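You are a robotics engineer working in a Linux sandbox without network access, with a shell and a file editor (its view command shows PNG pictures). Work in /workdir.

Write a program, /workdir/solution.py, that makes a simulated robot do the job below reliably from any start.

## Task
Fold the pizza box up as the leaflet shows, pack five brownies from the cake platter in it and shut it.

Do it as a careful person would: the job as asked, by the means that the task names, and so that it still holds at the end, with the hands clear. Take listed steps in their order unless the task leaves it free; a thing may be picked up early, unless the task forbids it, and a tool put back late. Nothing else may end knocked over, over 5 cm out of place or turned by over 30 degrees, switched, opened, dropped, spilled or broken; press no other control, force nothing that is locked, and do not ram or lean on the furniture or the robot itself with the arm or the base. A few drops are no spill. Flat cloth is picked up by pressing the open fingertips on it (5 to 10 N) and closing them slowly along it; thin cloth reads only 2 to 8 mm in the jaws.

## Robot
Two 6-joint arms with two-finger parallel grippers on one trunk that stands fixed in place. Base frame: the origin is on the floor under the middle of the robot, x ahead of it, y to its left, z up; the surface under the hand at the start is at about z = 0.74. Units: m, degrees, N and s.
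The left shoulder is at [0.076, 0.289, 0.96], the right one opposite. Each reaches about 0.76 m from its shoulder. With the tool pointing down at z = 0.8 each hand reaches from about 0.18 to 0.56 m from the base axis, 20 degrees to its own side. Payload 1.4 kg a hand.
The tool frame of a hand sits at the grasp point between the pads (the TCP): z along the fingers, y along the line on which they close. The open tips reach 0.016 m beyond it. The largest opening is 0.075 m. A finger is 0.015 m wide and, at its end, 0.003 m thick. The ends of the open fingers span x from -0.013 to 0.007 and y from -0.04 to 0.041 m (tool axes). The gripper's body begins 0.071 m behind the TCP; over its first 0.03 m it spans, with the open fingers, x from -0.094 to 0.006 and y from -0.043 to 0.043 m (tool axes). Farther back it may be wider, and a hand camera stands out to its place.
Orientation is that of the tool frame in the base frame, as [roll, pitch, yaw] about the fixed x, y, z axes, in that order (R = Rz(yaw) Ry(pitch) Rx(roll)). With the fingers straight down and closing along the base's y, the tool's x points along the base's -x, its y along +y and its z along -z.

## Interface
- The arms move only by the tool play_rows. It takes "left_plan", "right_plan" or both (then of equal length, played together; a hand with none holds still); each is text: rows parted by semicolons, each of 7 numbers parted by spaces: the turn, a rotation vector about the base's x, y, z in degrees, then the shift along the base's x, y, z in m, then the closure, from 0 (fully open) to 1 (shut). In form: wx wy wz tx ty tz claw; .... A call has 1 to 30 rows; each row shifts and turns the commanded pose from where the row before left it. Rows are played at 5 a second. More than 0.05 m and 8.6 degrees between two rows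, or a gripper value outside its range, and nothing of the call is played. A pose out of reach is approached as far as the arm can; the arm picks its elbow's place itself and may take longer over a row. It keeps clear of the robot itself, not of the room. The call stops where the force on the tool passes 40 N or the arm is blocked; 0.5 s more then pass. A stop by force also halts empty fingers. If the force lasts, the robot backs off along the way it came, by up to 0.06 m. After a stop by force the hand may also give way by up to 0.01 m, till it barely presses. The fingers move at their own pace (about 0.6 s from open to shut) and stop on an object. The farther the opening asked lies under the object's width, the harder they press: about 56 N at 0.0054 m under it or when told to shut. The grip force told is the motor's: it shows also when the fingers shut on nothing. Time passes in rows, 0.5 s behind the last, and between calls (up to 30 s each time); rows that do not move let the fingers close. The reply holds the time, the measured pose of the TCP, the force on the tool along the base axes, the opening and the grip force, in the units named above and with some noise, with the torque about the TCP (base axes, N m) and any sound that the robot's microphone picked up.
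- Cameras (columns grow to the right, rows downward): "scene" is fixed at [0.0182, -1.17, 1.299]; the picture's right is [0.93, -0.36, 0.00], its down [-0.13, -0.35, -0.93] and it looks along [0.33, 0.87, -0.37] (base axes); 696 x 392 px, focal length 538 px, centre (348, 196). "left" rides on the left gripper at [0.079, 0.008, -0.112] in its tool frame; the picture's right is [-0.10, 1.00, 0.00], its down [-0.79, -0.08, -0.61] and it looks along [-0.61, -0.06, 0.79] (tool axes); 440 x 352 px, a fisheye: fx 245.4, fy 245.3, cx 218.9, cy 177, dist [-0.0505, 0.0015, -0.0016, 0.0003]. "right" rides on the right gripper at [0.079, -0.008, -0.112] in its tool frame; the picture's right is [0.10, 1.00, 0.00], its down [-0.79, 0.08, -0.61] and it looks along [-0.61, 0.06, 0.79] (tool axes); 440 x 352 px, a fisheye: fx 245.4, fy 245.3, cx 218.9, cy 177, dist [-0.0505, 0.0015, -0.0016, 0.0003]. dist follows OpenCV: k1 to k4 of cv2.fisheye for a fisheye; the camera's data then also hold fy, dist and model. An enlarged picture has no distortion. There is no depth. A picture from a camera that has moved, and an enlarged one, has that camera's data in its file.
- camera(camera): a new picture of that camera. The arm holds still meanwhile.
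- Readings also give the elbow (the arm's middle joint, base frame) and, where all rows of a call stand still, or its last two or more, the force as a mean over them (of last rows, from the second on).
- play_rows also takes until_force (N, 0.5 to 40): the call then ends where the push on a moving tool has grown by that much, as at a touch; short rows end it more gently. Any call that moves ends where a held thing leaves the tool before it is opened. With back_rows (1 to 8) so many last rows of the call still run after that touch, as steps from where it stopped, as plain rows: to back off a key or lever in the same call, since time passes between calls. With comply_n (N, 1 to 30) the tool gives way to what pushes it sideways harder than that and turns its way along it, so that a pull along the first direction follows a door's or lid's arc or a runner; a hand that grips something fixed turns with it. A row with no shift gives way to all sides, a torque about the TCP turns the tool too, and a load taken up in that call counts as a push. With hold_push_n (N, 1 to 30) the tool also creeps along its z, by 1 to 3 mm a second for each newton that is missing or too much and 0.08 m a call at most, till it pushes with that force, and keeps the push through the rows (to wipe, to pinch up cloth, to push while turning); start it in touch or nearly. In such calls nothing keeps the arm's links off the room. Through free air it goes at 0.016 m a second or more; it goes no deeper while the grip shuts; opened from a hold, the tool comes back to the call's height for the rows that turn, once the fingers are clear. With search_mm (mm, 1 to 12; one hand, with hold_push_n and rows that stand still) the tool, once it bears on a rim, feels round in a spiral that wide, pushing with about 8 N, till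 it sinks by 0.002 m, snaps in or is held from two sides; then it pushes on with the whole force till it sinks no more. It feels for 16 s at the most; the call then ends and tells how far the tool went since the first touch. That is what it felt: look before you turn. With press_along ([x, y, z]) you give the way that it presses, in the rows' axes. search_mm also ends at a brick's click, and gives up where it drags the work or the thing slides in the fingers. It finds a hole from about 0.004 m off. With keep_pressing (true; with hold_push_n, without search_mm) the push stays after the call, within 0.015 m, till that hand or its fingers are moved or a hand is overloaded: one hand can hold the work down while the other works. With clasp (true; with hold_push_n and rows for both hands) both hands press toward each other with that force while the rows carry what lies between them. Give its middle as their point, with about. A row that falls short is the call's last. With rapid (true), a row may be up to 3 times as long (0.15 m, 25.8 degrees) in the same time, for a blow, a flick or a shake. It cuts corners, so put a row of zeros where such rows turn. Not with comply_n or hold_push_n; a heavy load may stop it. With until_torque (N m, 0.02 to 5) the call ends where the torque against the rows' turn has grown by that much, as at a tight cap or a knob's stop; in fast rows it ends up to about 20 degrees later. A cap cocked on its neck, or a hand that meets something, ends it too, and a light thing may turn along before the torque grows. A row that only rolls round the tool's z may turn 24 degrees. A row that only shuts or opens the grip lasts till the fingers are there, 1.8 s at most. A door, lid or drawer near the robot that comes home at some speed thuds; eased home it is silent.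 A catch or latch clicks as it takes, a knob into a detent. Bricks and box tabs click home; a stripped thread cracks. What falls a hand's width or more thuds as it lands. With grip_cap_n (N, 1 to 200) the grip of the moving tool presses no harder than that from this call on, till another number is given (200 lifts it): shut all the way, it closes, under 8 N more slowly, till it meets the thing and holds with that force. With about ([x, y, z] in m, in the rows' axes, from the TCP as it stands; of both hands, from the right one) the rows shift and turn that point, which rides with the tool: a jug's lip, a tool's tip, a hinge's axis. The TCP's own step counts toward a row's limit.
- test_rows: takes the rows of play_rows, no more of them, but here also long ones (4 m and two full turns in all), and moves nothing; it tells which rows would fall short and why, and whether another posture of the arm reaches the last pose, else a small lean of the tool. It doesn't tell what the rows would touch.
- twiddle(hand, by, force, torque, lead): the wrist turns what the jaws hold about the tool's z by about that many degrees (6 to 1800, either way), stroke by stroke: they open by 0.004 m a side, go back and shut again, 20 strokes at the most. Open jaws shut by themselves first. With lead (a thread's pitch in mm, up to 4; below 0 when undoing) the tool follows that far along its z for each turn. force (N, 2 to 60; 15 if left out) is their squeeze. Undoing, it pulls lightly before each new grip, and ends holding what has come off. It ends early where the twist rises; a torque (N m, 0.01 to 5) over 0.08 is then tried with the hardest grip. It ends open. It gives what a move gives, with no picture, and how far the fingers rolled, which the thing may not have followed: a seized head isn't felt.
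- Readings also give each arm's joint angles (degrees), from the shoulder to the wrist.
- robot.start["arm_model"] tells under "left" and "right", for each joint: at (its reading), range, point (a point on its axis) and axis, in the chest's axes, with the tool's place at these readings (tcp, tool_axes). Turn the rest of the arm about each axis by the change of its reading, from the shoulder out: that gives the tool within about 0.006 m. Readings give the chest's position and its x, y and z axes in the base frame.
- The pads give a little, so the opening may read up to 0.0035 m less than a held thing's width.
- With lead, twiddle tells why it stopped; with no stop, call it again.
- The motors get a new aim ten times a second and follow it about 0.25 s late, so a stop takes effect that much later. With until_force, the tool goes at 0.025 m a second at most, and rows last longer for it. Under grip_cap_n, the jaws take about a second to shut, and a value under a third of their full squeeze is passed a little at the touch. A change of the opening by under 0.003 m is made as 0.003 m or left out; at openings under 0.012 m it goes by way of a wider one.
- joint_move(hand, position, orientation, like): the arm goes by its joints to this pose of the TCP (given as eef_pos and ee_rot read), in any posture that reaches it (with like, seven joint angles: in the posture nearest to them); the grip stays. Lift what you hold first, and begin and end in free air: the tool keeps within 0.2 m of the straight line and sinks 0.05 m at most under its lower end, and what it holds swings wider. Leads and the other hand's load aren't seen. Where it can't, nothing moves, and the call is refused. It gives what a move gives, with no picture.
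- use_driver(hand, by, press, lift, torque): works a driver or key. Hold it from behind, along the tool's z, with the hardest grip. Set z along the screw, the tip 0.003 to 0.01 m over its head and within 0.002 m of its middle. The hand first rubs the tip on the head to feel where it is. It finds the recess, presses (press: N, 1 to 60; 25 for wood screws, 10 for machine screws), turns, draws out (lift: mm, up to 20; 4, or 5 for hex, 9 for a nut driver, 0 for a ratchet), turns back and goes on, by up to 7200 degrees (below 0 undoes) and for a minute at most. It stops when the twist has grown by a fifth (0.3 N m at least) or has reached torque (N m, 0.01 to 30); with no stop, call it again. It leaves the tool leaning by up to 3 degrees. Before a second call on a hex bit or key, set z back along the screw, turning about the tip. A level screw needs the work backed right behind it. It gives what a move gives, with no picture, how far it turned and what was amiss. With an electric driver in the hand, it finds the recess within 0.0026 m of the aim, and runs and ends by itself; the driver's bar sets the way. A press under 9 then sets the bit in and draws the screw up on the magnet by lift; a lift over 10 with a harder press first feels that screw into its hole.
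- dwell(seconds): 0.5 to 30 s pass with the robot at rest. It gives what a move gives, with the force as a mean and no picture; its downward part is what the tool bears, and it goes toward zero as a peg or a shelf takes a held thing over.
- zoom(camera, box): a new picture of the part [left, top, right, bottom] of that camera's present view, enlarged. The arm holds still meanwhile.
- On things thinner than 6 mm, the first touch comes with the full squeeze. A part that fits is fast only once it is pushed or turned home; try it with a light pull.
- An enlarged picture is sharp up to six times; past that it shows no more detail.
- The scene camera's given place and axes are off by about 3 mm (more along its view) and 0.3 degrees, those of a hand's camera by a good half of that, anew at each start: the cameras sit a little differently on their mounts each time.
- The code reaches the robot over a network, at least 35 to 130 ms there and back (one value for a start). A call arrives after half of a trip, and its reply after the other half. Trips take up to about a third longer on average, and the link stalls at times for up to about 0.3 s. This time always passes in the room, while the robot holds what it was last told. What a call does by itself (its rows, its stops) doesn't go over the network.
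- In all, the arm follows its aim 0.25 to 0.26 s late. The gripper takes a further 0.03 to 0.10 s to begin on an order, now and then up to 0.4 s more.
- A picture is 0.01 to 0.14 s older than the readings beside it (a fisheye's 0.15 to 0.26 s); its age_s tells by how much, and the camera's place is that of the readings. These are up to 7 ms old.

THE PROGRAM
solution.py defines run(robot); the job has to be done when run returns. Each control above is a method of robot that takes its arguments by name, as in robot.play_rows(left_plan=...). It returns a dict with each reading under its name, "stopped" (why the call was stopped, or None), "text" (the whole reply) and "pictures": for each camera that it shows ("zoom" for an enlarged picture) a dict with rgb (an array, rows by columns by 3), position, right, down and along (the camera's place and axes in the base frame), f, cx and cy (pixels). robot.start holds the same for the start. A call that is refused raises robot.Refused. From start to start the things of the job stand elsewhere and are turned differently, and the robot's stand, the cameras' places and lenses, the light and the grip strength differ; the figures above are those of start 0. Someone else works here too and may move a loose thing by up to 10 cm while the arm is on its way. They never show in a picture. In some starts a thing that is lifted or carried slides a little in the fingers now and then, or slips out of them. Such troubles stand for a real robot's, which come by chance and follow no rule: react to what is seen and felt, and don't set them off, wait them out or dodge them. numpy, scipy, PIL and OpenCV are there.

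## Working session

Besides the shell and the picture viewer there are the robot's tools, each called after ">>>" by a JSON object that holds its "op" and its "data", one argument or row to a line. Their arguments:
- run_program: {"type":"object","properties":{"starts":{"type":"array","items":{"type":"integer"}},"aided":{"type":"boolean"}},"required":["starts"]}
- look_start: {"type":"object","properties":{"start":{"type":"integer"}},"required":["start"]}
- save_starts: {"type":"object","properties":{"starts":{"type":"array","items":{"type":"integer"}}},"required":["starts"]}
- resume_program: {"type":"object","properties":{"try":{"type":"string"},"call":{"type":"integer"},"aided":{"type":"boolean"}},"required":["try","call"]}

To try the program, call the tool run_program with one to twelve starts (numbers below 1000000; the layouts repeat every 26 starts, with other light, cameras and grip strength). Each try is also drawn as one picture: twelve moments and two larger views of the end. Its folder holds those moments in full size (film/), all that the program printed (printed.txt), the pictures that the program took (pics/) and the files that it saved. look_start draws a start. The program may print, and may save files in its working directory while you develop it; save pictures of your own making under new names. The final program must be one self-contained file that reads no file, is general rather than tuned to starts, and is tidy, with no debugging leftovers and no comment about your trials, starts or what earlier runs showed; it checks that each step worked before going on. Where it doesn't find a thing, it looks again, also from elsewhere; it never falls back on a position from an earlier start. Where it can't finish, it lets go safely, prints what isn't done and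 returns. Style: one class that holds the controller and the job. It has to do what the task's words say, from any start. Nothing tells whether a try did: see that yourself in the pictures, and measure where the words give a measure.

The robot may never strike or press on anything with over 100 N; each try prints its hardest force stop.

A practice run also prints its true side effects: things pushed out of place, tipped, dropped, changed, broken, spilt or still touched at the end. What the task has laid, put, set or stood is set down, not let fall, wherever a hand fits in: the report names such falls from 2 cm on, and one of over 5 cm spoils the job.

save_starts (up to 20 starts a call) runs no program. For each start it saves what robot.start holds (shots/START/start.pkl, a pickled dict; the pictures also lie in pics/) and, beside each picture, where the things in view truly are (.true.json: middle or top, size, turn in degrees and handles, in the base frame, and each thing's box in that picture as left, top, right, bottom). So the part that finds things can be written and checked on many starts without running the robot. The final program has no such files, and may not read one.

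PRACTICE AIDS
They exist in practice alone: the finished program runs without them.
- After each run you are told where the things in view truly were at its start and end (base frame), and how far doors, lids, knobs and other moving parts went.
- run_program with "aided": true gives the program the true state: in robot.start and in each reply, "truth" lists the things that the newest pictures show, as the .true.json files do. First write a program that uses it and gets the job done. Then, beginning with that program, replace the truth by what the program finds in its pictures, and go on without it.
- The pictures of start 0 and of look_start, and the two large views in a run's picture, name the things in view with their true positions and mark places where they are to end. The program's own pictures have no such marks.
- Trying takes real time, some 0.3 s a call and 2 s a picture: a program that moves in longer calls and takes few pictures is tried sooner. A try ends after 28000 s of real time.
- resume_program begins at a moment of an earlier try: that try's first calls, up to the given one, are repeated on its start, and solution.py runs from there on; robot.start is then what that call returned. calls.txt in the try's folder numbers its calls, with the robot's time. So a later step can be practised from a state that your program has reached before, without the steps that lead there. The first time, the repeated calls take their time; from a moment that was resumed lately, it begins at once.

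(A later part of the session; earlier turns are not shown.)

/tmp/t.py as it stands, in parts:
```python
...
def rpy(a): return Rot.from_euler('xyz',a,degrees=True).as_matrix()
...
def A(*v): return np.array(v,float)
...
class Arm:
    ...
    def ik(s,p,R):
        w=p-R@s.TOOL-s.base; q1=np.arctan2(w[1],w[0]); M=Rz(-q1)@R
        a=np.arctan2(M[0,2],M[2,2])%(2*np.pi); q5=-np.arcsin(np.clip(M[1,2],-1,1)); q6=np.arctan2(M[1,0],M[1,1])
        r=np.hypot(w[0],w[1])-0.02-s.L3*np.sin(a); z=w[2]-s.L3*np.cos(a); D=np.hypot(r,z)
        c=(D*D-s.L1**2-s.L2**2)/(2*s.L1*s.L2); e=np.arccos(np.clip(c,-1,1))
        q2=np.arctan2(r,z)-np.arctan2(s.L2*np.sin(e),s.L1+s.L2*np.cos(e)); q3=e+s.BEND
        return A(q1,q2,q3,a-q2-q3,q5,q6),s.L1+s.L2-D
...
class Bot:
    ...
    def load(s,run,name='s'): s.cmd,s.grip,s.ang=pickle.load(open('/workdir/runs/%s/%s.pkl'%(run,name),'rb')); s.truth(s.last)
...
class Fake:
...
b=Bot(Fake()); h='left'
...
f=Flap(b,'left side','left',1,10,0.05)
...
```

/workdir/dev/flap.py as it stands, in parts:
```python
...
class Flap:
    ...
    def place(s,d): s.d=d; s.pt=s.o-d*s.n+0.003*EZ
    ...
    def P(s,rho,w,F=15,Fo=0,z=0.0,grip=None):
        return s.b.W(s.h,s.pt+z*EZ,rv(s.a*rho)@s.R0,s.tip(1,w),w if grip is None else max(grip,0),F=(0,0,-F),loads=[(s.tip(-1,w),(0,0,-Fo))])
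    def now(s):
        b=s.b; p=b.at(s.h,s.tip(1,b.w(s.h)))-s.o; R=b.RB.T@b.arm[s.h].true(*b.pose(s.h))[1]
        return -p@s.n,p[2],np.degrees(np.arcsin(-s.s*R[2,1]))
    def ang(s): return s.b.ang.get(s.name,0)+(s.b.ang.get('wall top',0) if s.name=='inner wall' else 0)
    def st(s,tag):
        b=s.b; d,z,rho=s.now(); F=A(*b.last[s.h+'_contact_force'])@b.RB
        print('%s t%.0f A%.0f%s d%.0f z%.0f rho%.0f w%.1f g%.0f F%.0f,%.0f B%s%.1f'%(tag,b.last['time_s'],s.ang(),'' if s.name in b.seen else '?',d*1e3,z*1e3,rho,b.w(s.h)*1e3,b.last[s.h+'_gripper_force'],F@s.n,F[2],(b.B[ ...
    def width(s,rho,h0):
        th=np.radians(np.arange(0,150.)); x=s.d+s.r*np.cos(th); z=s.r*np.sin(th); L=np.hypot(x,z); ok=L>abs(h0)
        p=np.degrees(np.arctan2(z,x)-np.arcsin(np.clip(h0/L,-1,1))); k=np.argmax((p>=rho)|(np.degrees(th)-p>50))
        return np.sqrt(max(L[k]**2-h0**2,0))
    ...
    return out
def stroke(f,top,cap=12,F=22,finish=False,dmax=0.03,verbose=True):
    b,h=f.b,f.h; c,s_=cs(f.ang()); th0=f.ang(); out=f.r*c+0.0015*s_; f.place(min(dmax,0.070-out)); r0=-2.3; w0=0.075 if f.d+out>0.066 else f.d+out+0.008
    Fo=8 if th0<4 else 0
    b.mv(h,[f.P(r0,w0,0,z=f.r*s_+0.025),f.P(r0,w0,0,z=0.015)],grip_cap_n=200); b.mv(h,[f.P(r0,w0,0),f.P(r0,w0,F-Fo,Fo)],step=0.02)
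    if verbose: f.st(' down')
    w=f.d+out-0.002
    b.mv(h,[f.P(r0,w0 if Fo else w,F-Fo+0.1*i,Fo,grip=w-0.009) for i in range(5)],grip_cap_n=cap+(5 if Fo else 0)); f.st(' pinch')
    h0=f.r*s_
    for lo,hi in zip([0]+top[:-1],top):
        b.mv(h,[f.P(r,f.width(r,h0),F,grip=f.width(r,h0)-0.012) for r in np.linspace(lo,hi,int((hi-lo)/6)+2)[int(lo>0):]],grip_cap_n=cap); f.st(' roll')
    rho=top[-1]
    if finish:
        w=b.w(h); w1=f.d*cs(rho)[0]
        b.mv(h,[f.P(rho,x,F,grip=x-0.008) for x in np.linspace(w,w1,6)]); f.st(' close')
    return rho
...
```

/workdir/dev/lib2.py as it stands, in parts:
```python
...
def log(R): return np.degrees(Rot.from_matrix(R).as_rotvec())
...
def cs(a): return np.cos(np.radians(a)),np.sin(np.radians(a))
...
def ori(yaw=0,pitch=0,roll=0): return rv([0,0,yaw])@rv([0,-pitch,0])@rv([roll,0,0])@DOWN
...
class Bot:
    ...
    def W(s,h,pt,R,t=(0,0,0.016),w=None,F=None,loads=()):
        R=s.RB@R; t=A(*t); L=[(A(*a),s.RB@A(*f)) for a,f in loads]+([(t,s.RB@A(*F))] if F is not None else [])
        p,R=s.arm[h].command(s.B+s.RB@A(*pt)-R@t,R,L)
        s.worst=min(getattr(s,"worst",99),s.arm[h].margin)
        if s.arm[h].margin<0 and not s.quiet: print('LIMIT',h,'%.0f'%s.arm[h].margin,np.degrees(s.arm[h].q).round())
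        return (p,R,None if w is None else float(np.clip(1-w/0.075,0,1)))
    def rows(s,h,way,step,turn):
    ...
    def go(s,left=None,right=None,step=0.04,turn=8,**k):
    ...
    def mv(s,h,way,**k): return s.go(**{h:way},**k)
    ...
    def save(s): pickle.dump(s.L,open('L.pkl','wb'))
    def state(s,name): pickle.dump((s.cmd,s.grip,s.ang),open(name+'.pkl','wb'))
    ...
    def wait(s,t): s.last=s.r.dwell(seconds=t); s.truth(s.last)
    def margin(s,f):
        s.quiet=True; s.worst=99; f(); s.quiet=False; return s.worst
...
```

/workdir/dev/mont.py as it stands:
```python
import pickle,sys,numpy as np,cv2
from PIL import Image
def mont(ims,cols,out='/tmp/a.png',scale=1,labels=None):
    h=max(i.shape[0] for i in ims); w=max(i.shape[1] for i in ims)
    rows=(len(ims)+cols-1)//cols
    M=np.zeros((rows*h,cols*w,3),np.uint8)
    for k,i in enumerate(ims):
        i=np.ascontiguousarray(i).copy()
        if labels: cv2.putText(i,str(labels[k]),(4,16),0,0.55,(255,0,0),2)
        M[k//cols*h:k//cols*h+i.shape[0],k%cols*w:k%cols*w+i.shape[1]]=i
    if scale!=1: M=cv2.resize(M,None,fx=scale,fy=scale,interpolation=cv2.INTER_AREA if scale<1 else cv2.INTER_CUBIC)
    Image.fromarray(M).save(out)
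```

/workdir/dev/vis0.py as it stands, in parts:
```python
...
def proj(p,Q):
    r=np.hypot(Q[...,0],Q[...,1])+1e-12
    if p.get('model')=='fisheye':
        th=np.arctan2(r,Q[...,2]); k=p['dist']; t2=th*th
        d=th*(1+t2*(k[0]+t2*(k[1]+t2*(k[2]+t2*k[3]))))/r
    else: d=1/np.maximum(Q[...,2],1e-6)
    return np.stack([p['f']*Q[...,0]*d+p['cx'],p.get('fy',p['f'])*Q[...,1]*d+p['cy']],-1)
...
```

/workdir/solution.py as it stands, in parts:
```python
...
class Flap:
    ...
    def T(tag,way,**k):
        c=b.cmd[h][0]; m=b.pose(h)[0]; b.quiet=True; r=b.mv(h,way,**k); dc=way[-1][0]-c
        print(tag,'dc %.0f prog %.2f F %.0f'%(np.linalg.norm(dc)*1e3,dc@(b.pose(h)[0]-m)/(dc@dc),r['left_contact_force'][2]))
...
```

>>> {"op": "run_program", "data": {
  "starts": [20],
  "aided": true
}}

```text
start 20: the program ran to its end; ended at 31 s after 83 calls; force stops 0; side effects: none; picture: runs/027_start20/film.png
truly, at the start (base frame, m): pizza box middle [0.376, 0.053, 0.741], turned -179.0 degrees; brownie middle [0.615, -0.15, 0.757], turned -87.0 degrees; pizza box inside top [0.376, 0.051, 0.743], turned -179.0 degrees; brownie middle [0.616, 0.16, 0.757], turned -87.0 degrees; brownie middle [0.616, -0.072, 0.757], turned -88.0 degrees; brownie middle [0.614, 0.083, 0.757], turned -92.0 degrees; brownie middle [0.615, 0.005, 0.757], turned -91.0 degrees; pizza box right front ear middle [0.251, 0.178, 0.741], turned to -0.0 degrees (shut 90.0, open 0.0); pizza box front wall middle [0.373, 0.18, 0.741], turned to -0.0 degrees (shut 90.0, open 0.0); pizza box wall top middle [0.373, 0.209, 0.741], turned to -0.0 degrees (shut 90.0, open 0.0); pizza box right side middle [0.254, 0.05, 0.741], turned to 0.0 degrees (shut 90.0, open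 0.0); pizza box inner wall middle [0.372, 0.237, 0.741], turned to 0.0 degrees (shut 90.0, open 0.0); pizza box lid flap middle [0.382, -0.314, 0.741], turned to 0.0 degrees (shut 90.0, open 0.0); pizza box left front ear middle [0.495, 0.182, 0.741], turned to -0.0 degrees (shut 90.0, open 0.0); pizza box left side middle [0.498, 0.055, 0.741], turned to 0.0 degrees (shut 90.0, open 0.0); pizza box right back ear middle [0.256, -0.076, 0.741], turned to 0.0 degrees (shut 90.0, open 0.0)
truly, at the end (base frame, m): pizza box middle [0.376, 0.053, 0.742], turned -179.0 degrees; brownie middle [0.615, -0.15, 0.757], turned -87.0 degrees; pizza box inside top [0.376, 0.051, 0.743], turned -179.0 degrees; brownie middle [0.616, 0.16, 0.757], turned -87.0 degrees; brownie middle [0.616, -0.072, 0.757], turned -88.0 degrees; brownie middle [0.614, 0.083, 0.757], turned -92.0 degrees; brownie middle [0.615, 0.005, 0.757], turned -91.0 degrees; pizza box front wall middle [0.373, 0.18, 0.742], turned to 0.0 degrees (shut 90.0, open 0.0); pizza box wall top middle [0.373, 0.209, 0.742], turned to -0.0 degrees (shut 90.0, open 0.0); pizza box right side middle [0.254, 0.05, 0.742], turned to 0.0 degrees (shut 90.0, open 0.0); pizza box left side middle [0.498, 0.055, 0.742], turned to 0.0 degrees (shut 90.0, open 0.0); pizza box inner wall middle [0.372, 0.237, 0.742], turned to -0.0 degrees (shut 90.0, open 0.0); pizza box right front ear middle [0.251, 0.178, 0.742], turned to 0.0 degrees (shut 90.0, open 0.0); pizza box left front ear middle [0.495, 0.182, 0.742], turned to 0.0 degrees (shut 90.0, open 0.0); pizza box back wall middle [0.378, -0.075, 0.741], turned to -0.0 degrees (shut 90.0, open 0.0); pizza box right back ear middle [0.256, -0.076, 0.742], turned to 0.0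 degrees (shut 90.0, open 0.0)
truly, parts that move: pizza box right front ear turns from 90 (shut) to 0 (open) degrees: -0 at the start, -0 to -0 on the way, 0 at the end; pizza box front wall turns from 90 (shut) to 0 (open) degrees: -0 at the start, -0 to -0 on the way, 0 at the end; pizza box wall top turns from 90 (shut) to 0 (open) degrees: -0 at the start, -0 to -0 on the way, -0 at the end; pizza box right side turns from 90 (shut) to 0 (open) degrees: 0 at the start, 0 to 0 on the way, 0 at the end; pizza box inner wall turns from 90 (shut) to 0 (open) degrees: 0 at the start, 0 to 0 on the way, -0 at the end; pizza box lid flap turns from 90 (shut) to 0 (open) degrees: 0 at the start, 0 to 0 on the way, 0 at the end; pizza box left front ear turns from 90 (shut) to 0 (open) degrees: -0 at the start, -0 to -0 on the way, 0 at the end; pizza box left side turns from 90 (shut) to 0 (open) degrees: 0 at the start, 0 to 0 on the way, 0 at the end
ramp 0.045 dc 46 prog 0.12 F 22
ramp 0.02 dc 46 prog 0.06 F 22
ramp 0.008 dc 46 prog 0.05 F 22
inc 8 dc 11 prog 0.06 F 3
inc 13 dc 11 prog 0.04 F 10
inc 18 dc 11 prog 0.03 F 14
inc 23 dc 11 prog 0.05 F 20
inc 28 dc 11 prog 0.07 F 25
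lat -3 dc 21 prog 0.10 F 21
lat 3 dc 47 prog 0.08 F 20
lat -6 dc 69 prog 0.08 F 20
lat 6 dc 93 prog 0.07 F 21
left hand would fall short: row 2 (row 2: the arm would meet the robot's body; short by 0.092 m and 0.0 degrees; no clear posture reaches the last pose from here)
```

```bash
cd /workdir; python - <<'E'
import pickle,re
D={}
for g,y,z,yaw,roll,pitch,t in pickle.load(open('runs/027_start20/ko.pkl','rb')):
    m=re.findall(r'row (\d): ([^;]*); short by ([\d.]+) m and ([\d.]+)',t)
    D.setdefault((y,z,yaw,roll,pitch),[]).append(' '.join('%s %s %.3f'%(a,b[-12:] if 'body' not in b else '',0.1+float(c)) for a,b,c,d in m))
for k,v in D.items(): print(k,v)
E
```

```text
(0.1, 0.69, -90, 0, 0) ['2  0.192', '2  0.192']
(0.1, 0.69, -45, 0, 0) ['2  0.236', '2  0.236']
(0.1, 0.69, 0, 0, 0) ['2  0.268', '2  0.268']
(0.1, 0.76, -90, 0, 0) ['2  0.227', '2  0.207']
(0.1, 0.76, -45, 0, 0) ['2  0.212', '2  0.193']
(0.1, 0.76, 0, 0, 0) ['2  0.172', '2  0.172']
(0.1, 0.82, -90, 0, 0) ['2  0.220', '2  0.181']
(0.1, 0.82, -45, 0, 0) ['2  0.207', '2  0.181']
(0.1, 0.82, 0, 0, 0) ['2  0.172', '2  0.172']
(0.1, 0.9, -90, 0, 0) ['', '']
(0.1, 0.9, -45, 0, 0) ['', '']
(0.1, 0.9, 0, 0, 0) ['', '']
(0.1, 0.72, -90, -25, 0) ['2  0.199', '2  0.174']
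(0.1, 0.72, -90, -10, 0) ['2  0.215', '2  0.194']
(0.1, 0.72, -90, 10, 0) ['2  0.222', '2  0.222']
(0.1, 0.72, -90, 25, 0) ['2  0.260', '2  0.260']
(0.1, 0.72, -90, 0, -15) ['2  0.203', '2  0.203']
(0.1, 0.72, -90, 0, 15) ['2  0.227', '2  0.207']
(0.1, 0.72, -90, 0, 30) ['2  0.228', '2  0.208']
(0.1, 0.72, -120, 0, 0) ['2  0.245', '2  0.245']
(0.1, 0.72, -105, 0, 0) ['2  0.228', '2  0.228']
(0.1, 0.72, -75, 0, 0) ['2  0.201', '2  0.201']
(0.1, 0.72, -60, 0, 0) ['2  0.215', '2  0.215']
(0.1, 0.72, -20, 0, 0) ['2  0.260', '2  0.260']
(0.1, 0.72, 20, 0, 0) ['2  0.264', '2  0.264']
(0.1, 0.72, 45, 0, 0) ['2  0.249', '2  0.249']
(-0.1, 0.72, -90, 0, 0) ['2  0.207', '2  0.207']
(0, 0.72, -90, 0, 0) ['2  0.207', '2  0.207']
(0.2, 0.72, -90, 0, 0) ['2  0.207', '2  0.207']
(0.3, 0.72, -90, 0, 0) ['2  0.207', '2  0.207']
(0.45, 0.72, -90, 0, 0) ['2 he shoulder) 0.259', '2 he shoulder) 0.259']
```

```bash
cd /workdir
python - <<'E'
s=open('/workdir/dev/lib2.py').read()
s=s.replace("    def margin(s,f):","""    def test(s,h,way):
        p,R=s.cmd[h]; rows=[]
        for p1,R1,g in way: rows.append(np.r_[log(R1@R.T),p1-p,s.grip[h] if g is None else g]); p,R=p1,R1
        t=s.r.test_rows(**{h+'_plan':';'.join(' '.join('%.5f'%v for v in r) for r in rows)})['text']
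        return t if 'fall short' in t else ''
    def margin(s,f):""")
open('/workdir/dev/lib2.py','w').write(s)
s=open('/workdir/dev/flap.py').read()
s=s[:s.index('def stroke')]
s+='''def load(f,rho,F=22,lim=0.085):
    f.b.quiet=True; e=np.linalg.norm(f.P(rho,0.06,10)[0]-f.P(rho,0.06,0)[0])/10; f.b.quiet=False
    return min(F,lim/e)
def stroke(f,top,cap=12,finish=0,dmax=0.05,verbose=False,F0=22):
    b,h=f.b,f.h; c,s_=cs(f.ang()); th0=f.ang(); out=f.r*c+0.0015*s_; f.place(min(dmax,0.070-out)); r0=-2.3; w0=0.075 if f.d+out>0.066 else f.d+out+0.008
    Fo=7 if th0<4 else 0; F=load(f,0,F0)
    b.mv(h,[f.P(r0,w0,0,z=f.r*s_+0.025),f.P(r0,w0,0,z=0.015)],grip_cap_n=200); b.mv(h,[f.P(r0,w0,0),f.P(r0,w0,F-Fo,Fo)],step=0.02)
    if verbose: f.st(' down')
    w=f.d+out-0.002
    b.mv(h,[f.P(r0,w0 if Fo else w,F-Fo+0.1*i,Fo,grip=w-0.007) for i in range(5)],grip_cap_n=cap)
    if verbose: f.st(' pinch')
    h0=f.r*s_
    for lo,hi in zip([0]+top[:-1],top):
        b.mv(h,[f.P(r,f.width(r,h0),load(f,r,F0),grip=f.width(r,h0)-0.012) for r in np.linspace(lo,hi,int((hi-lo)/6)+2)[int(lo>0):]],grip_cap_n=min(cap,0.65*load(f,hi,F0))); f.st(' roll')
    rho=top[-1]
    if finish:
        w=b.w(h); d=f.now()[0]; w1=d*cs(finish)[1]/cs(finish-rho)[1]; F=load(f,rho,F0)
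        b.mv(h,[f.P(rho,x,F,grip=x-0.001) for x in np.linspace(w-0.005,w1,6)]+[f.P(rho,w1,F+0.1*i,grip=w1-0.001) for i in range(3)],grip_cap_n=0.7*F); f.st(' close %.0f'%(w1*1e3))
    return rho
def release(f,rho):
    b,h=f.b,f.h; w=b.w(h)
    b.mv(h,[f.P(rho,(w+0.075)/2,10),f.P(rho,0.075,6),f.P(rho,0.075,0,z=0.005),f.P(rho*0.6,0.075,0,z=0.04),f.P(0,0.075,0,z=0.08)],grip_cap_n=200); f.st('rest')
def fold(f,goal,top=45,over=138,n=7,F0=22):
    for k in range(n):
        a=f.ang()
        if a>goal: break
        if a<4: rho=stroke(f,[10,22],cap=14,verbose=True,F0=F0)
        elif a<20: rho=stroke(f,[top],cap=11,F0=F0)
        else: rho=stroke(f,[top],cap=10,finish=over,F0=F0)
        release(f,rho)
'''
open('/workdir/dev/flap.py','w').write(s)
E
cat > /tmp/e.py <<'E'
def run(robot):
    b=Bot(robot)
    b.go(right=[b.W('right',[-0.03,-0.3,0.2],ori(0))])
    fold(Flap(b,'right side','left',1,0,0.06),72,top=40,F0=20); print(b.ang['right back ear'],len(b.L))
    fold(Flap(b,'left side','left',1,10,0.05),72)
    print({k:v for k,v in b.ang.items() if abs(v)>1},len(b.L))
    b.state('s'); b.save()
E
cat dev/lib2.py dev/flap.py /tmp/e.py > solution.py
```

```text
(no output)
```

>>> {"op": "run_program", "data": {
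  "starts": [20],
  "aided": true
}}

```text
start 20: the program ran to its end; ended at 145 s after 83 calls; force stops 2, the hardest at 40 N; side effects: none; picture: runs/028_start20/film.png
truly, at the start (base frame, m): pizza box middle [0.376, 0.053, 0.741], turned -179.0 degrees; brownie middle [0.615, -0.15, 0.757], turned -87.0 degrees; pizza box inside top [0.376, 0.051, 0.743], turned -179.0 degrees; brownie middle [0.616, 0.16, 0.757], turned -87.0 degrees; brownie middle [0.616, -0.072, 0.757], turned -88.0 degrees; brownie middle [0.614, 0.083, 0.757], turned -92.0 degrees; brownie middle [0.615, 0.005, 0.757], turned -91.0 degrees; pizza box right front ear middle [0.251, 0.178, 0.741], turned to -0.0 degrees (shut 90.0, open 0.0); pizza box front wall middle [0.373, 0.18, 0.741], turned to -0.0 degrees (shut 90.0, open 0.0); pizza box wall top middle [0.373, 0.209, 0.741], turned to -0.0 degrees (shut 90.0, open 0.0); pizza box right side middle [0.254, 0.05, 0.741], turned to 0.0 degrees (shut 90.0, open 0.0); pizza box inner wall middle [0.372, 0.237, 0.741], turned to 0.0 degrees (shut 90.0, open 0.0); pizza box lid flap middle [0.382, -0.314, 0.741], turned to 0.0 degrees (shut 90.0, open 0.0); pizza box left front ear middle [0.495, 0.182, 0.741], turned to -0.0 degrees (shut 90.0, open 0.0); pizza box left side middle [0.498, 0.055, 0.741], turned to 0.0 degrees (shut 90.0, open 0.0); pizza box right back ear middle [0.256, -0.076, 0.741], turned to 0.0 degrees (shut 90.0, open 0.0)
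truly, at the end (base frame, m): pizza box middle [0.321, 0.042, 0.742], turned -173.0 degrees; brownie middle [0.615, -0.15, 0.757], turned -87.0 degrees; pizza box inside top [0.321, 0.04, 0.743], turned -173.0 degrees; brownie middle [0.616, 0.16, 0.757], turned -87.0 degrees; brownie middle [0.616, -0.072, 0.757], turned -88.0 degrees; brownie middle [0.614, 0.083, 0.757], turned -92.0 degrees; brownie middle [0.615, 0.005, 0.757], turned -91.0 degrees; pizza box left side middle [0.427, 0.055, 0.765], turned to 65.1 degrees (shut 90.0, open 0.0); pizza box left front ear middle [0.412, 0.181, 0.765], turned to 0.0 degrees (shut 90.0, open 0.0); pizza box front wall middle [0.306, 0.168, 0.742], turned to 0.0 degrees (shut 90.0, open 0.0); pizza box wall top middle [0.302, 0.197, 0.742], turned to -0.0 degrees (shut 90.0, open 0.0); pizza box left back ear middle [0.442, -0.071, 0.765], turned to 0.0 degrees (shut 90.0, open 0.0); pizza box inner wall middle [0.299, 0.225, 0.742], turned to 0.0 degrees (shut 90.0, open 0.0); pizza box lid middle [0.35, -0.205, 0.741], turned to 0.0 degrees (shut 90.0, open 0.0); pizza box back wall middle [0.336, -0.084, 0.742], turned to -0.0 degrees (shut 90.0, open 0.0); pizza box lid flap middle [0.364, -0.322, 0.742], turned to 0.0 degrees (shut 90.0, open 0.0)
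truly, parts that move: pizza box right front ear turns from 90 (shut) to 0 (open) degrees: -0 at the start, -0 to -0 on the way, -0 at the end; pizza box front wall turns from 90 (shut) to 0 (open) degrees: -0 at the start, -0 to 0.1 on the way, 0 at the end; pizza box wall top turns from 90 (shut) to 0 (open) degrees: -0 at the start, -0 to -0 on the way, -0 at the end; pizza box right side turns from 90 (shut) to 0 (open) degrees: 0 at the start, 0 to 0.1 on the way, 0 at the end; pizza box inner wall turns from 90 (shut) to 0 (open) degrees: 0 at the start, 0 to 0 on the way, 0 at the end; pizza box lid flap turns from 90 (shut) to 0 (open) degrees: 0 at the start, 0 to 0 on the way, 0 at the end; pizza box left front ear turns from 90 (shut) to 0 (open) degrees: -0 at the start, -0 to -0 on the way, 0 at the end; pizza box left side turns from 90 (shut) to 0 (open) degrees: 0 at the start, 0 to 128.8 on the way, 65.1 at the end
.]2.0
 roll t43 A0 d13 z-2 rho21 w54.7 g0 F2,15 B[371.  52.]2.0
rest t45 A0 d18 z79 rho1 w75.0 g0 F-1,1 B[371.  52.]2.0
 down t47 A0 d14 z-0 rho-1 w74.9 g0 F2,20 B[371.  52.]2.0
 pinch t49 A0 d12 z-1 rho-2 w64.0 g14 F0,17 B[370.  52.]2.0
 roll t51 A0 d13 z-1 rho10 w61.0 g0 F1,19 B[370.  52.]2.0
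 roll t52 A0 d14 z-2 rho21 w57.6 g0 F1,15 B[369.  52.]2.0
rest t54 A0 d17 z80 rho1 w75.0 g0 F-2,0 B[369.  52.]2.0
 down t56 A0 d15 z-1 rho-1 w74.9 g0 F2,20 B[369.  52.]2.0
 pinch t58 A0 d13 z-1 rho-2 w65.0 g12 F-0,18 B[369.  52.]2.0
 roll t60 A0 d13 z-1 rho10 w59.1 g0 F-0,18 B[369.  52.]2.0
 roll t61 A0 d15 z-2 rho21 w55.7 g0 F1,17 B[368.  52.]2.0
rest t63 A0 d17 z80 rho1 w74.7 g0 F-1,-1 B[368.  52.]2.0
 down t65 A0 d14 z-1 rho-1 w74.5 g0 F1,18 B[368.  52.]2.0
 pinch t68 A0 d12 z-1 rho-2 w63.8 g12 F-0,17 B[368.  52.]2.0
 roll t69 A0 d13 z-1 rho10 w57.8 g0 F-1,15 B[367.  51.]2.0
 roll t70 A0 d13 z-2 rho22 w57.4 g0 F1,14 B[367.  51.]2.0
rest t72 A0 d17 z81 rho1 w75.0 g0 F-1,-0 B[367.  51.]2.0
0.0 43
 down t76 A0 d24 z-2 rho-3 w74.5 g0 F-5,19 B[367.  51.]2.0
 pinch t78 A0 d13 z-4 rho-2 w62.3 g2 F-1,19 B[368.  52.]2.0
 roll t80 A14 d13 z-3 rho9 w59.9 g9 F3,19 B[368.  52.]2.0
 roll t81 A2 d13 z-2 rho21 w56.2 g0 F2,14 B[368.  52.]2.0
rest t83 A2 d21 z85 rho0 w74.7 g0 F-3,1 B[367.  52.]2.0
 down t86 A2 d23 z-2 rho-3 w74.3 g0 F-4,19 B[367.  52.]2.0
 pinch t88 A2 d13 z-4 rho-2 w62.3 g4 F-1,19 B[368.  52.]2.0
 roll t89 A15 d13 z-3 rho9 w60.2 g9 F4,17 B[368.  52.]2.0
 roll t90 A4 d14 z-2 rho21 w57.4 g0 F2,15 B[368.  52.]2.0
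rest t92 A4 d21 z84 rho0 w74.9 g0 F-2,-0 B[368.  52.]2.0
 down t95 A4 d23 z-2 rho-3 w74.5 g0 F-3,21 B[368.  52.]2.0
 pinch t97 A4 d13 z-4 rho-2 w62.1 g2 F-1,20 B[369.  52.]2.0
 roll t99 A18 d13 z-3 rho9 w59.7 g9 F3,19 B[369.  52.]2.0
 roll t100 A32 d12 z-2 rho21 w56.2 g5 F4,13 B[369.  52.]2.0
rest t102 A10 d21 z85 rho0 w74.9 g0 F-0,-1 B[369.  52.]2.0
 roll t109 A15 d12 z0 rho43 w49.6 g0 F2,10 B[365.  52.]3.0
rest t112 A15 d19 z87 rho0 w74.9 g0 F-1,-1 B[363.  52.]3.0
 roll t118 A24 d5 z0 rho43 w44.6 g0 F4,9 B[352.  50.]4.0
rest t121 A24 d20 z85 rho0 w75.0 g0 F-3,0 B[351.  50.]5.0
 roll t128 A72 d5 z1 rho44 w41.8 g9 F1,14 B[338.  46.]6.0
 close 3 t130 A76 d8 z-0 rho47 w41.8 g8 F4,15 B[324.  43.]6.0
rest t133 A39 d21 z85 rho0 w74.7 g0 F-2,-1 B[321.  42.]7.0
 roll t140 A96 d30 z1 rho43 w47.9 g2 F2,11 B[322.  42.]7.0
 close 20 t142 A129 d28 z-0 rho44 w18.6 g0 F5,13 B[322.  42.]7.0
rest t145 A65 d31 z86 rho0 w74.5 g0 F-2,-0 B[321.  42.]7.0
{'left side': 65.1} 83
```

```bash
cd /workdir; head -30 $(ls -d runs/* | tail -1)/printed.txt | cut -c1-150
```

```text
 down t6 A0 d15 z-1 rho-1 w74.9 g0 F1,17 B[376.  53.]1.3
 pinch t12 A0 d14 z-1 rho-2 w65.9 g13 F1,18 B[375.  52.]1.3
 roll t14 A0 d15 z-1 rho10 w56.6 g0 F-1,16 B[374.  52.]1.3
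 roll t16 A0 d15 z-2 rho21 w56.2 g0 F0,15 B[374.  52.]1.3
rest t18 A0 d18 z80 rho1 w74.7 g0 F-0,-1 B[374.  52.]1.3
STOP  the force on the tool passed its limit at 40 N (the readings are from after the stop); the commanded pose is now the measured one
 down t20 A0 d16 z1 rho-1 w74.7 g0 F0,0 B[374.  52.]1.3
 pinch t22 A0 d11 z-1 rho-2 w63.8 g14 F-0,18 B[374.  52.]1.3
 roll t23 A0 d13 z-1 rho10 w57.8 g0 F0,16 B[373.  52.]1.3
 roll t24 A0 d13 z-2 rho21 w57.4 g0 F0,16 B[373.  52.]1.3
rest t26 A0 d19 z79 rho1 w75.0 g0 F-2,-0 B[373.  52.]1.3
 down t29 A0 d12 z-1 rho-1 w74.9 g0 F1,15 B[373.  52.]1.3
 pinch t31 A0 d13 z-1 rho-2 w63.3 g13 F0,16 B[372.  52.]2.0
 roll t32 A0 d12 z-1 rho10 w57.0 g0 F0,14 B[372.  52.]2.0
 roll t34 A0 d13 z-2 rho21 w56.6 g0 F-0,14 B[372.  52.]2.0
rest t36 A0 d17 z80 rho1 w75.0 g0 F-1,0 B[372.  52.]2.0
STOP  the force on the tool passed its limit at 40 N (the readings are from after the stop); the commanded pose is now the measured one
 down t38 A0 d16 z1 rho-1 w75.0 g0 F0,0 B[372.  52.]2.0
 pinch t40 A0 d12 z-1 rho-2 w63.1 g10 F1,19 B[371.  52.]2.0
 roll t41 A0 d12 z-1 rho10 w58.5 g0 F0,16 B[371.  52.]2.0
 roll t43 A0 d13 z-2 rho21 w54.7 g0 F2,15 B[371.  52.]2.0
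rest t45 A0 d18 z79 rho1 w75.0 g0 F-1,1 B[371.  52.]2.0
 down t47 A0 d14 z-0 rho-1 w74.9 g0 F2,20 B[371.  52.]2.0
 pinch t49 A0 d12 z-1 rho-2 w64.0 g14 F0,17 B[370.  52.]2.0
 roll t51 A0 d13 z-1 rho10 w61.0 g0 F1,19 B[370.  52.]2.0
 roll t52 A0 d14 z-2 rho21 w57.6 g0 F1,15 B[369.  52.]2.0
rest t54 A0 d17 z80 rho1 w75.0 g0 F-2,0 B[369.  52.]2.0
 down t56 A0 d15 z-1 rho-1 w74.9 g0 F2,20 B[369.  52.]2.0
 pinch t58 A0 d13 z-1 rho-2 w65.0 g12 F-0,18 B[369.  52.]2.0
 roll t60 A0 d13 z-1 rho10 w59.1 g0 F-0,18 B[369.  52.]2.0
```

```bash
cd /workdir
cat dev/lib2.py > /tmp/t.py; cat >> /tmp/t.py <<'E'
import glob
b=Bot(Fake()); np.set_printoptions(precision=2)
for d in sorted(glob.glob('runs/018_*')):
    L=pickle.load(open(d+'/L.pkl','rb'))
    if d.endswith('20'): print(L[0].keys(),len(L))
    for h in b.arm:
        Q=[];E=[];F=[]
        for e in L:
            r=e['r']; 
            if 'out of reach' in r['text']: continue
            q=b.arm[h].ik(np.array(r[h+'_eef_pos']),rpy(r[h+'_ee_rot']))[0]; qc=b.arm[h].ik(*e['cmd'][h][:2])[0]
            if Q and np.abs(q-Q[-1]).max()<0.01: continue
            Q.append(q);E.append(np.degrees(q-qc))
        Q=np.array(Q);E=np.array(E)[1:];D=np.degrees(np.diff(Q,axis=0))
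        o=[]
        for j in range(6):
            m=np.abs(D[:,j])>4; X=np.c_[np.ones(m.sum()),-np.sign(D[m,j])]; c=np.linalg.lstsq(X,E[m,j],rcond=None)[0]; o.append('%.2f%+.2f(%.2f)'%(*c,np.std(E[m,j]-X@c)))
        print(d[-7:],h,len(E),*o)
E
python /tmp/t.py; cat dev/cal2.py | head -60
```

```text
dict_keys(['tag', 'cmd', 'r']) 90
start20 left 29 -0.02+0.23(0.11) -0.29+0.70(0.40) 0.21+0.61(0.41) -0.12+0.34(0.29) 0.02+0.55(0.10) 0.11+0.37(0.15)
start20 right 29 0.08+0.12(0.10) -0.22+0.89(0.41) 0.51+0.86(0.82) -0.39+0.57(0.52) 0.07+0.39(0.15) 0.15+0.45(0.18)
start46 left 29 -0.07+0.18(0.09) -0.03+0.80(0.30) -0.19+0.54(0.63) 0.48+0.39(0.41) 0.01+0.48(0.11) 0.05+0.34(0.18)
start46 right 31 -0.07+0.20(0.20) 0.22+0.64(0.30) 0.01+0.65(0.28) -0.16+0.40(0.36) -0.03+0.43(0.12) -0.07+0.49(0.17)
start72 left 29 0.06+0.31(0.17) 0.10+0.59(0.27) -0.12+0.36(0.69) 0.04+0.22(0.38) -0.02+0.46(0.31) 0.14+0.33(0.22)
start72 right 29 0.07+0.25(0.13) 0.06+0.70(0.26) 0.12+0.68(0.33) -0.02+0.46(0.35) -0.01+0.45(0.23) 0.18+0.52(0.18)
import sys,pickle; sys.path.insert(0,'/workdir/dev')
from lib0 import *; from kin0 import *
np.set_printoptions(precision=1,suppress=True,linewidth=200)
O=pickle.load(open('/workdir/dev/cal1.pkl','rb')); st=pickle.load(open('/workdir/runs/018_start20/start.pkl','rb'))
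def skew(a): return np.array([[0,-a[2],a[1]],[a[2],0,-a[0]],[-a[1],a[0],0]])
def design(K,o,mode):
    p,R,J,P=K.fk(o['q']); c=o['c']; Jc=J.copy(); Jc[:3]=J[:3]-skew(c-p)@J[3:]
    mount=np.block([[R,np.zeros((3,3))],[np.zeros((3,3)),R]])
    base=np.block([[np.eye(3),-skew(c-[0.38,0,0.74])],[np.zeros((3,3)),np.eye(3)]])
    A=[Jc,mount,base]; pr=[0.06]*6+[0.002]*3+[0.005]*3+[0.003]*3+[0.002,0.002,0.01]
    if mode>=1:
        g=np.array([0,0,-1.]); ms=[(1,0.5*(P[1]+P[2]),1.5),(2,0.5*(P[2]+P[3]),1.0),(3,P[4],0.45),(4,P[5],0.4),(5,p+R@[-0.035,0,-0.085],0.8)]
        tau=np.array([sum(m*9.8*J[3:,j]@np.cross(x-P[j],g) for k,x,m in ms if k>=j) for j in range(6)])
        A+=[Jc*tau]; pr+=[0.003]*3+[0.02]*3
        o['tau']=tau
    if mode>=2: A+=[Jc*np.tanh(tau/0.15)]; pr+=[0.01]*6
    if mode>=3: A+=[Jc*np.tanh((o['qc']-o['q'])/0.005)]; pr+=[0.01]*6
    return np.hstack(A),np.array(pr)
for s in (20,46,72):
  for h in('left','right'):
    K=Kin(st,h); Q=[o for o in O if o['s']==s and o['h']==h and o['n']>100]
    for mode in (0,1,3):
        A=np.array([design(K,o,mode)[0] for o in Q]); pr=design(K,Q[0],mode)[1]
        y=np.array([np.r_[o['c1']-o['c'],np.radians(log(o['R1']@o['R'].T))] for o in Q]); w=np.array([1e3]*3+[300]*3)
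        Aw=(A*w[:,None]).reshape(-1,len(pr)); x=np.linalg.solve(Aw.T@Aw+np.diag(1/pr**2),Aw.T@(y*w).ravel()); r=y-A@x
        tip=np.array([r_[:3]+np.cross(r_[3:],o['tp']-o['c']) for r_,o in zip(r,Q)])
        print(s,h,mode,len(Q),'tip',tip.std(0)*1e3,'rot',np.degrees(r[:,3:].std(0)),'dq',np.degrees(x[:6]),'mnt',x[6:9]*1e3,np.degrees(x[9:12]),'base',x[12:15]*1e3,np.degrees(x[15:18]),(np.degrees(x[18:])*10).round().astype(int) if mode else '')
```

```bash
cd /workdir; python - <<'E'
import sys; sys.path.insert(0,'dev')
from mont import *
ims=[]
for n,h in ((20,'left'),(6,'right'),(13,'left'),(25,'right')):
    s=pickle.load(open('shots/%d/start.pkl'%n,'rb')); ims.append(s['pictures'][h]['rgb'])
mont(ims,2,scale=1.3)
print({k:v for k,v in s['pictures'][h].items() if k!='rgb'})
E
```

```text
{'position': array([ 0.2266, -0.2563,  1.0646]), 'right': array([-0.0995,  0.995 ,  0.0071]), 'down': array([0.7852, 0.0741, 0.6148]), 'along': array([ 0.6113,  0.0668, -0.7886]), 'f': 245.4, 'cx': 218.9, 'cy': 177.0, 'fy': 245.3, 'dist': array([-0.0505,  0.0015, -0.0016,  0.0003]), 'model': 'fisheye', 'age_s': 0.258}
```

View /tmp/a.png

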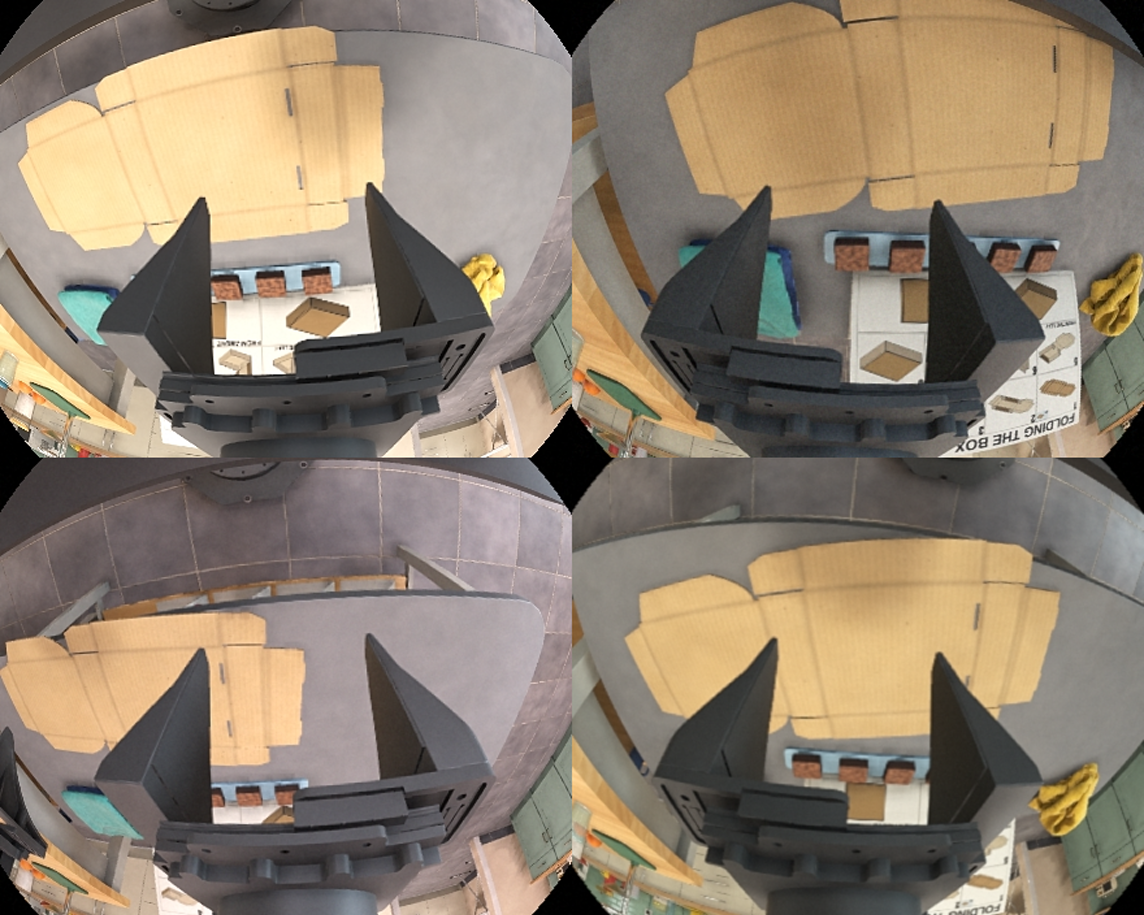

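```bash
cd /workdir; cat dev/lib2.py > /tmp/t.py; cat >> /tmp/t.py <<'E'
import sys; sys.path.insert(0,'dev')
from mont import *
from scipy.ndimage import map_coordinates
def rays(p,uv):
    x=(uv[:,0]-p['cx'])/p['f']; y=(uv[:,1]-p['cy'])/p['fy']; d=np.hypot(x,y); th=d.copy(); k=p['dist']
    for i in range(8): t2=th*th; th=d/(1+t2*(k[0]+t2*(k[1]+t2*(k[2]+t2*k[3]))))
    return np.c_[x/d*np.sin(th),y/d*np.sin(th),np.cos(th)]
res={}; crops=[]
for n in range(26):
    s=pickle.load(open('shots/%d/start.pkl'%n,'rb'))
    for h in('left','right'):
        p=s['pictures'][h]; R=rpy(s[h+'_ee_rot']); c=(np.array(p['position'])-s[h+'_eef_pos'])@R; C=R.T@np.stack([p['right'],p['down'],p['along']],1)
        g=p['rgb'].max(2).astype(np.float32); w=s[h+'_grip_width']
        from vis0 import proj
        for side in(-1,1):
            u=proj(p,(A(0,side*0.039,0.016)-c)@C); x0,y0=int(u[0]),int(u[1])
            win=g[y0-16:y0+30,x0-22:x0+22]; bg=np.median(win[:6]); 
            if bg<170: continue
            m=(win<(bg+60)/2).astype(np.uint8); k,l=cv2.connectedComponents(m); m=l==np.bincount(l[-1][l[-1]>0]).argmax()
            if m[:2].any(): continue
            from skimage import measure
            cn=max(measure.find_contours(np.where(cv2.dilate(m.astype(np.uint8),np.ones((3,3)))>0,win,bg),(bg+60)/2),key=len)[:,::-1]+[x0-22,y0-16]
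            D=rays(p,cn)@C.T; P=c+D*((0.003-c[0])/D[:,0])[:,None]; i=P[:,2].argmax()
            top=P[P[:,2]>P[i,2]-0.0012]
            res[n,h,side]=(top[:,1].mean(),P[i,2],P,c)
            if n<4: crops.append(cv2.resize(p['rgb'][y0-16:y0+30,x0-22:x0+22],None,fx=5,fy=5,interpolation=cv2.INTER_CUBIC))
for n in range(26):
    for h in('left','right'):
        if (n,h,1) in res and (n,h,-1) in res:
            a,b_=res[n,h,1],res[n,h,-1]; print(n,h,'c',a[3]*1e3,'mid %.1f sep %.1f z %.1f %.1f'%((a[0]+b_[0])*500,(a[0]-b_[0])*1e3,a[1]*1e3,b_[1]*1e3))
mont(crops[:8],4)
E
python /tmp/t.py 2>&1 | tail -40
```

```text
Traceback (most recent call last):
  File "/tmp/t.py", line 135, in <module>
    from skimage import measure
ModuleNotFoundError: No module named 'skimage'
```

```bash
cd /workdir; python - <<'E'
s=open('/tmp/t.py').read()
s=s.replace("            from skimage import measure\n","            up=cv2.resize(np.where(cv2.dilate(m.astype(np.uint8),np.ones((3,3)))>0,win,bg).astype(np.float32),None,fx=8,fy=8,interpolation=cv2.INTER_CUBIC)\n")
s=s.replace("cn=max(measure.find_contours(np.where(cv2.dilate(m.astype(np.uint8),np.ones((3,3)))>0,win,bg),(bg+60)/2),key=len)[:,::-1]+[x0-22,y0-16]","cn=(max(cv2.findContours((up<(bg+60)/2).astype(np.uint8),0,1)[0],key=len)[:,0]+0.5)/8-0.5+[x0-22,y0-16]")
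open('/tmp/t.py','w').write(s)
E
python /tmp/t.py 2>&1 | tail -40
```

```text
0 left c [  79.5    7.2 -113.8] mid -1.3 sep 86.6 z 27.2 26.8
0 right c [  78.7   -8.  -112.7] mid 0.3 sep 83.1 z 24.4 23.7
1 right c [  79.2   -7.3 -112.9] mid 1.3 sep 80.4 z 19.2 19.5
3 right c [  79.1   -8.4 -112.6] mid -0.9 sep 82.9 z 20.9 20.6
4 left c [  78.7    9.1 -114.4] mid 3.2 sep 82.2 z 18.9 19.0
5 left c [  79.9    7.  -114. ] mid -0.9 sep 85.5 z 23.0 22.7
5 right c [  78.2   -8.  -112.6] mid 0.3 sep 80.2 z 17.2 17.3
6 right c [  78.5   -7.1 -113. ] mid -1.2 sep 81.8 z 14.5 14.2
7 left c [  78.8    6.8 -113.8] mid -2.0 sep 83.9 z 21.4 21.8
7 right c [  78.6   -7.2 -112.5] mid 1.4 sep 80.2 z 18.2 18.4
9 right c [  78.7   -7.  -112.7] mid 2.7 sep 81.1 z 19.0 19.2
10 right c [  79.    -8.3 -112.8] mid -1.0 sep 84.3 z 21.4 21.7
11 right c [  79.4   -8.1 -113. ] mid 1.1 sep 83.8 z 25.4 25.1
12 right c [  78.1   -7.9 -112.6] mid 0.8 sep 79.6 z 20.1 20.1
13 right c [  79.4   -6.8 -112.5] mid 2.0 sep 80.0 z 19.5 19.3
14 right c [  79.2   -8.  -112.5] mid -2.2 sep 84.5 z 18.9 25.4
15 left c [  78.     7.5 -114.2] mid 1.4 sep 81.7 z 20.9 20.9
16 right c [  78.5   -8.  -112.7] mid 0.8 sep 81.6 z 21.6 21.5
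17 right c [  78.5   -7.4 -112.7] mid 0.4 sep 79.4 z 18.6 19.5
18 left c [  78.9    8.7 -114. ] mid -0.3 sep 83.7 z 21.5 21.6
18 right c [  79.7   -8.5 -112.7] mid -1.1 sep 82.2 z 22.4 23.0
19 right c [  78.8   -8.4 -113.1] mid -1.6 sep 81.7 z 20.4 20.6
20 left c [  78.     7.6 -114.5] mid -0.1 sep 81.6 z 16.2 15.6
21 left c [  80.1    7.2 -114.3] mid -0.2 sep 83.3 z 21.6 20.9
21 right c [  78.   -8. -113.] mid 1.2 sep 82.9 z 22.6 22.7
22 left c [  78.4    7.  -114.1] mid -0.5 sep 82.8 z 19.8 20.2
23 right c [  78.3   -8.  -112.9] mid -0.9 sep 84.4 z 23.3 23.1
24 left c [  78.5    8.7 -114. ] mid -0.3 sep 82.4 z 20.0 20.0
24 right c [  79.6   -7.9 -112.5] mid -0.5 sep 83.8 z 22.7 23.7
25 right c [  78.9   -7.1 -112.6] mid 0.8 sep 82.1 z 21.0 21.5
```

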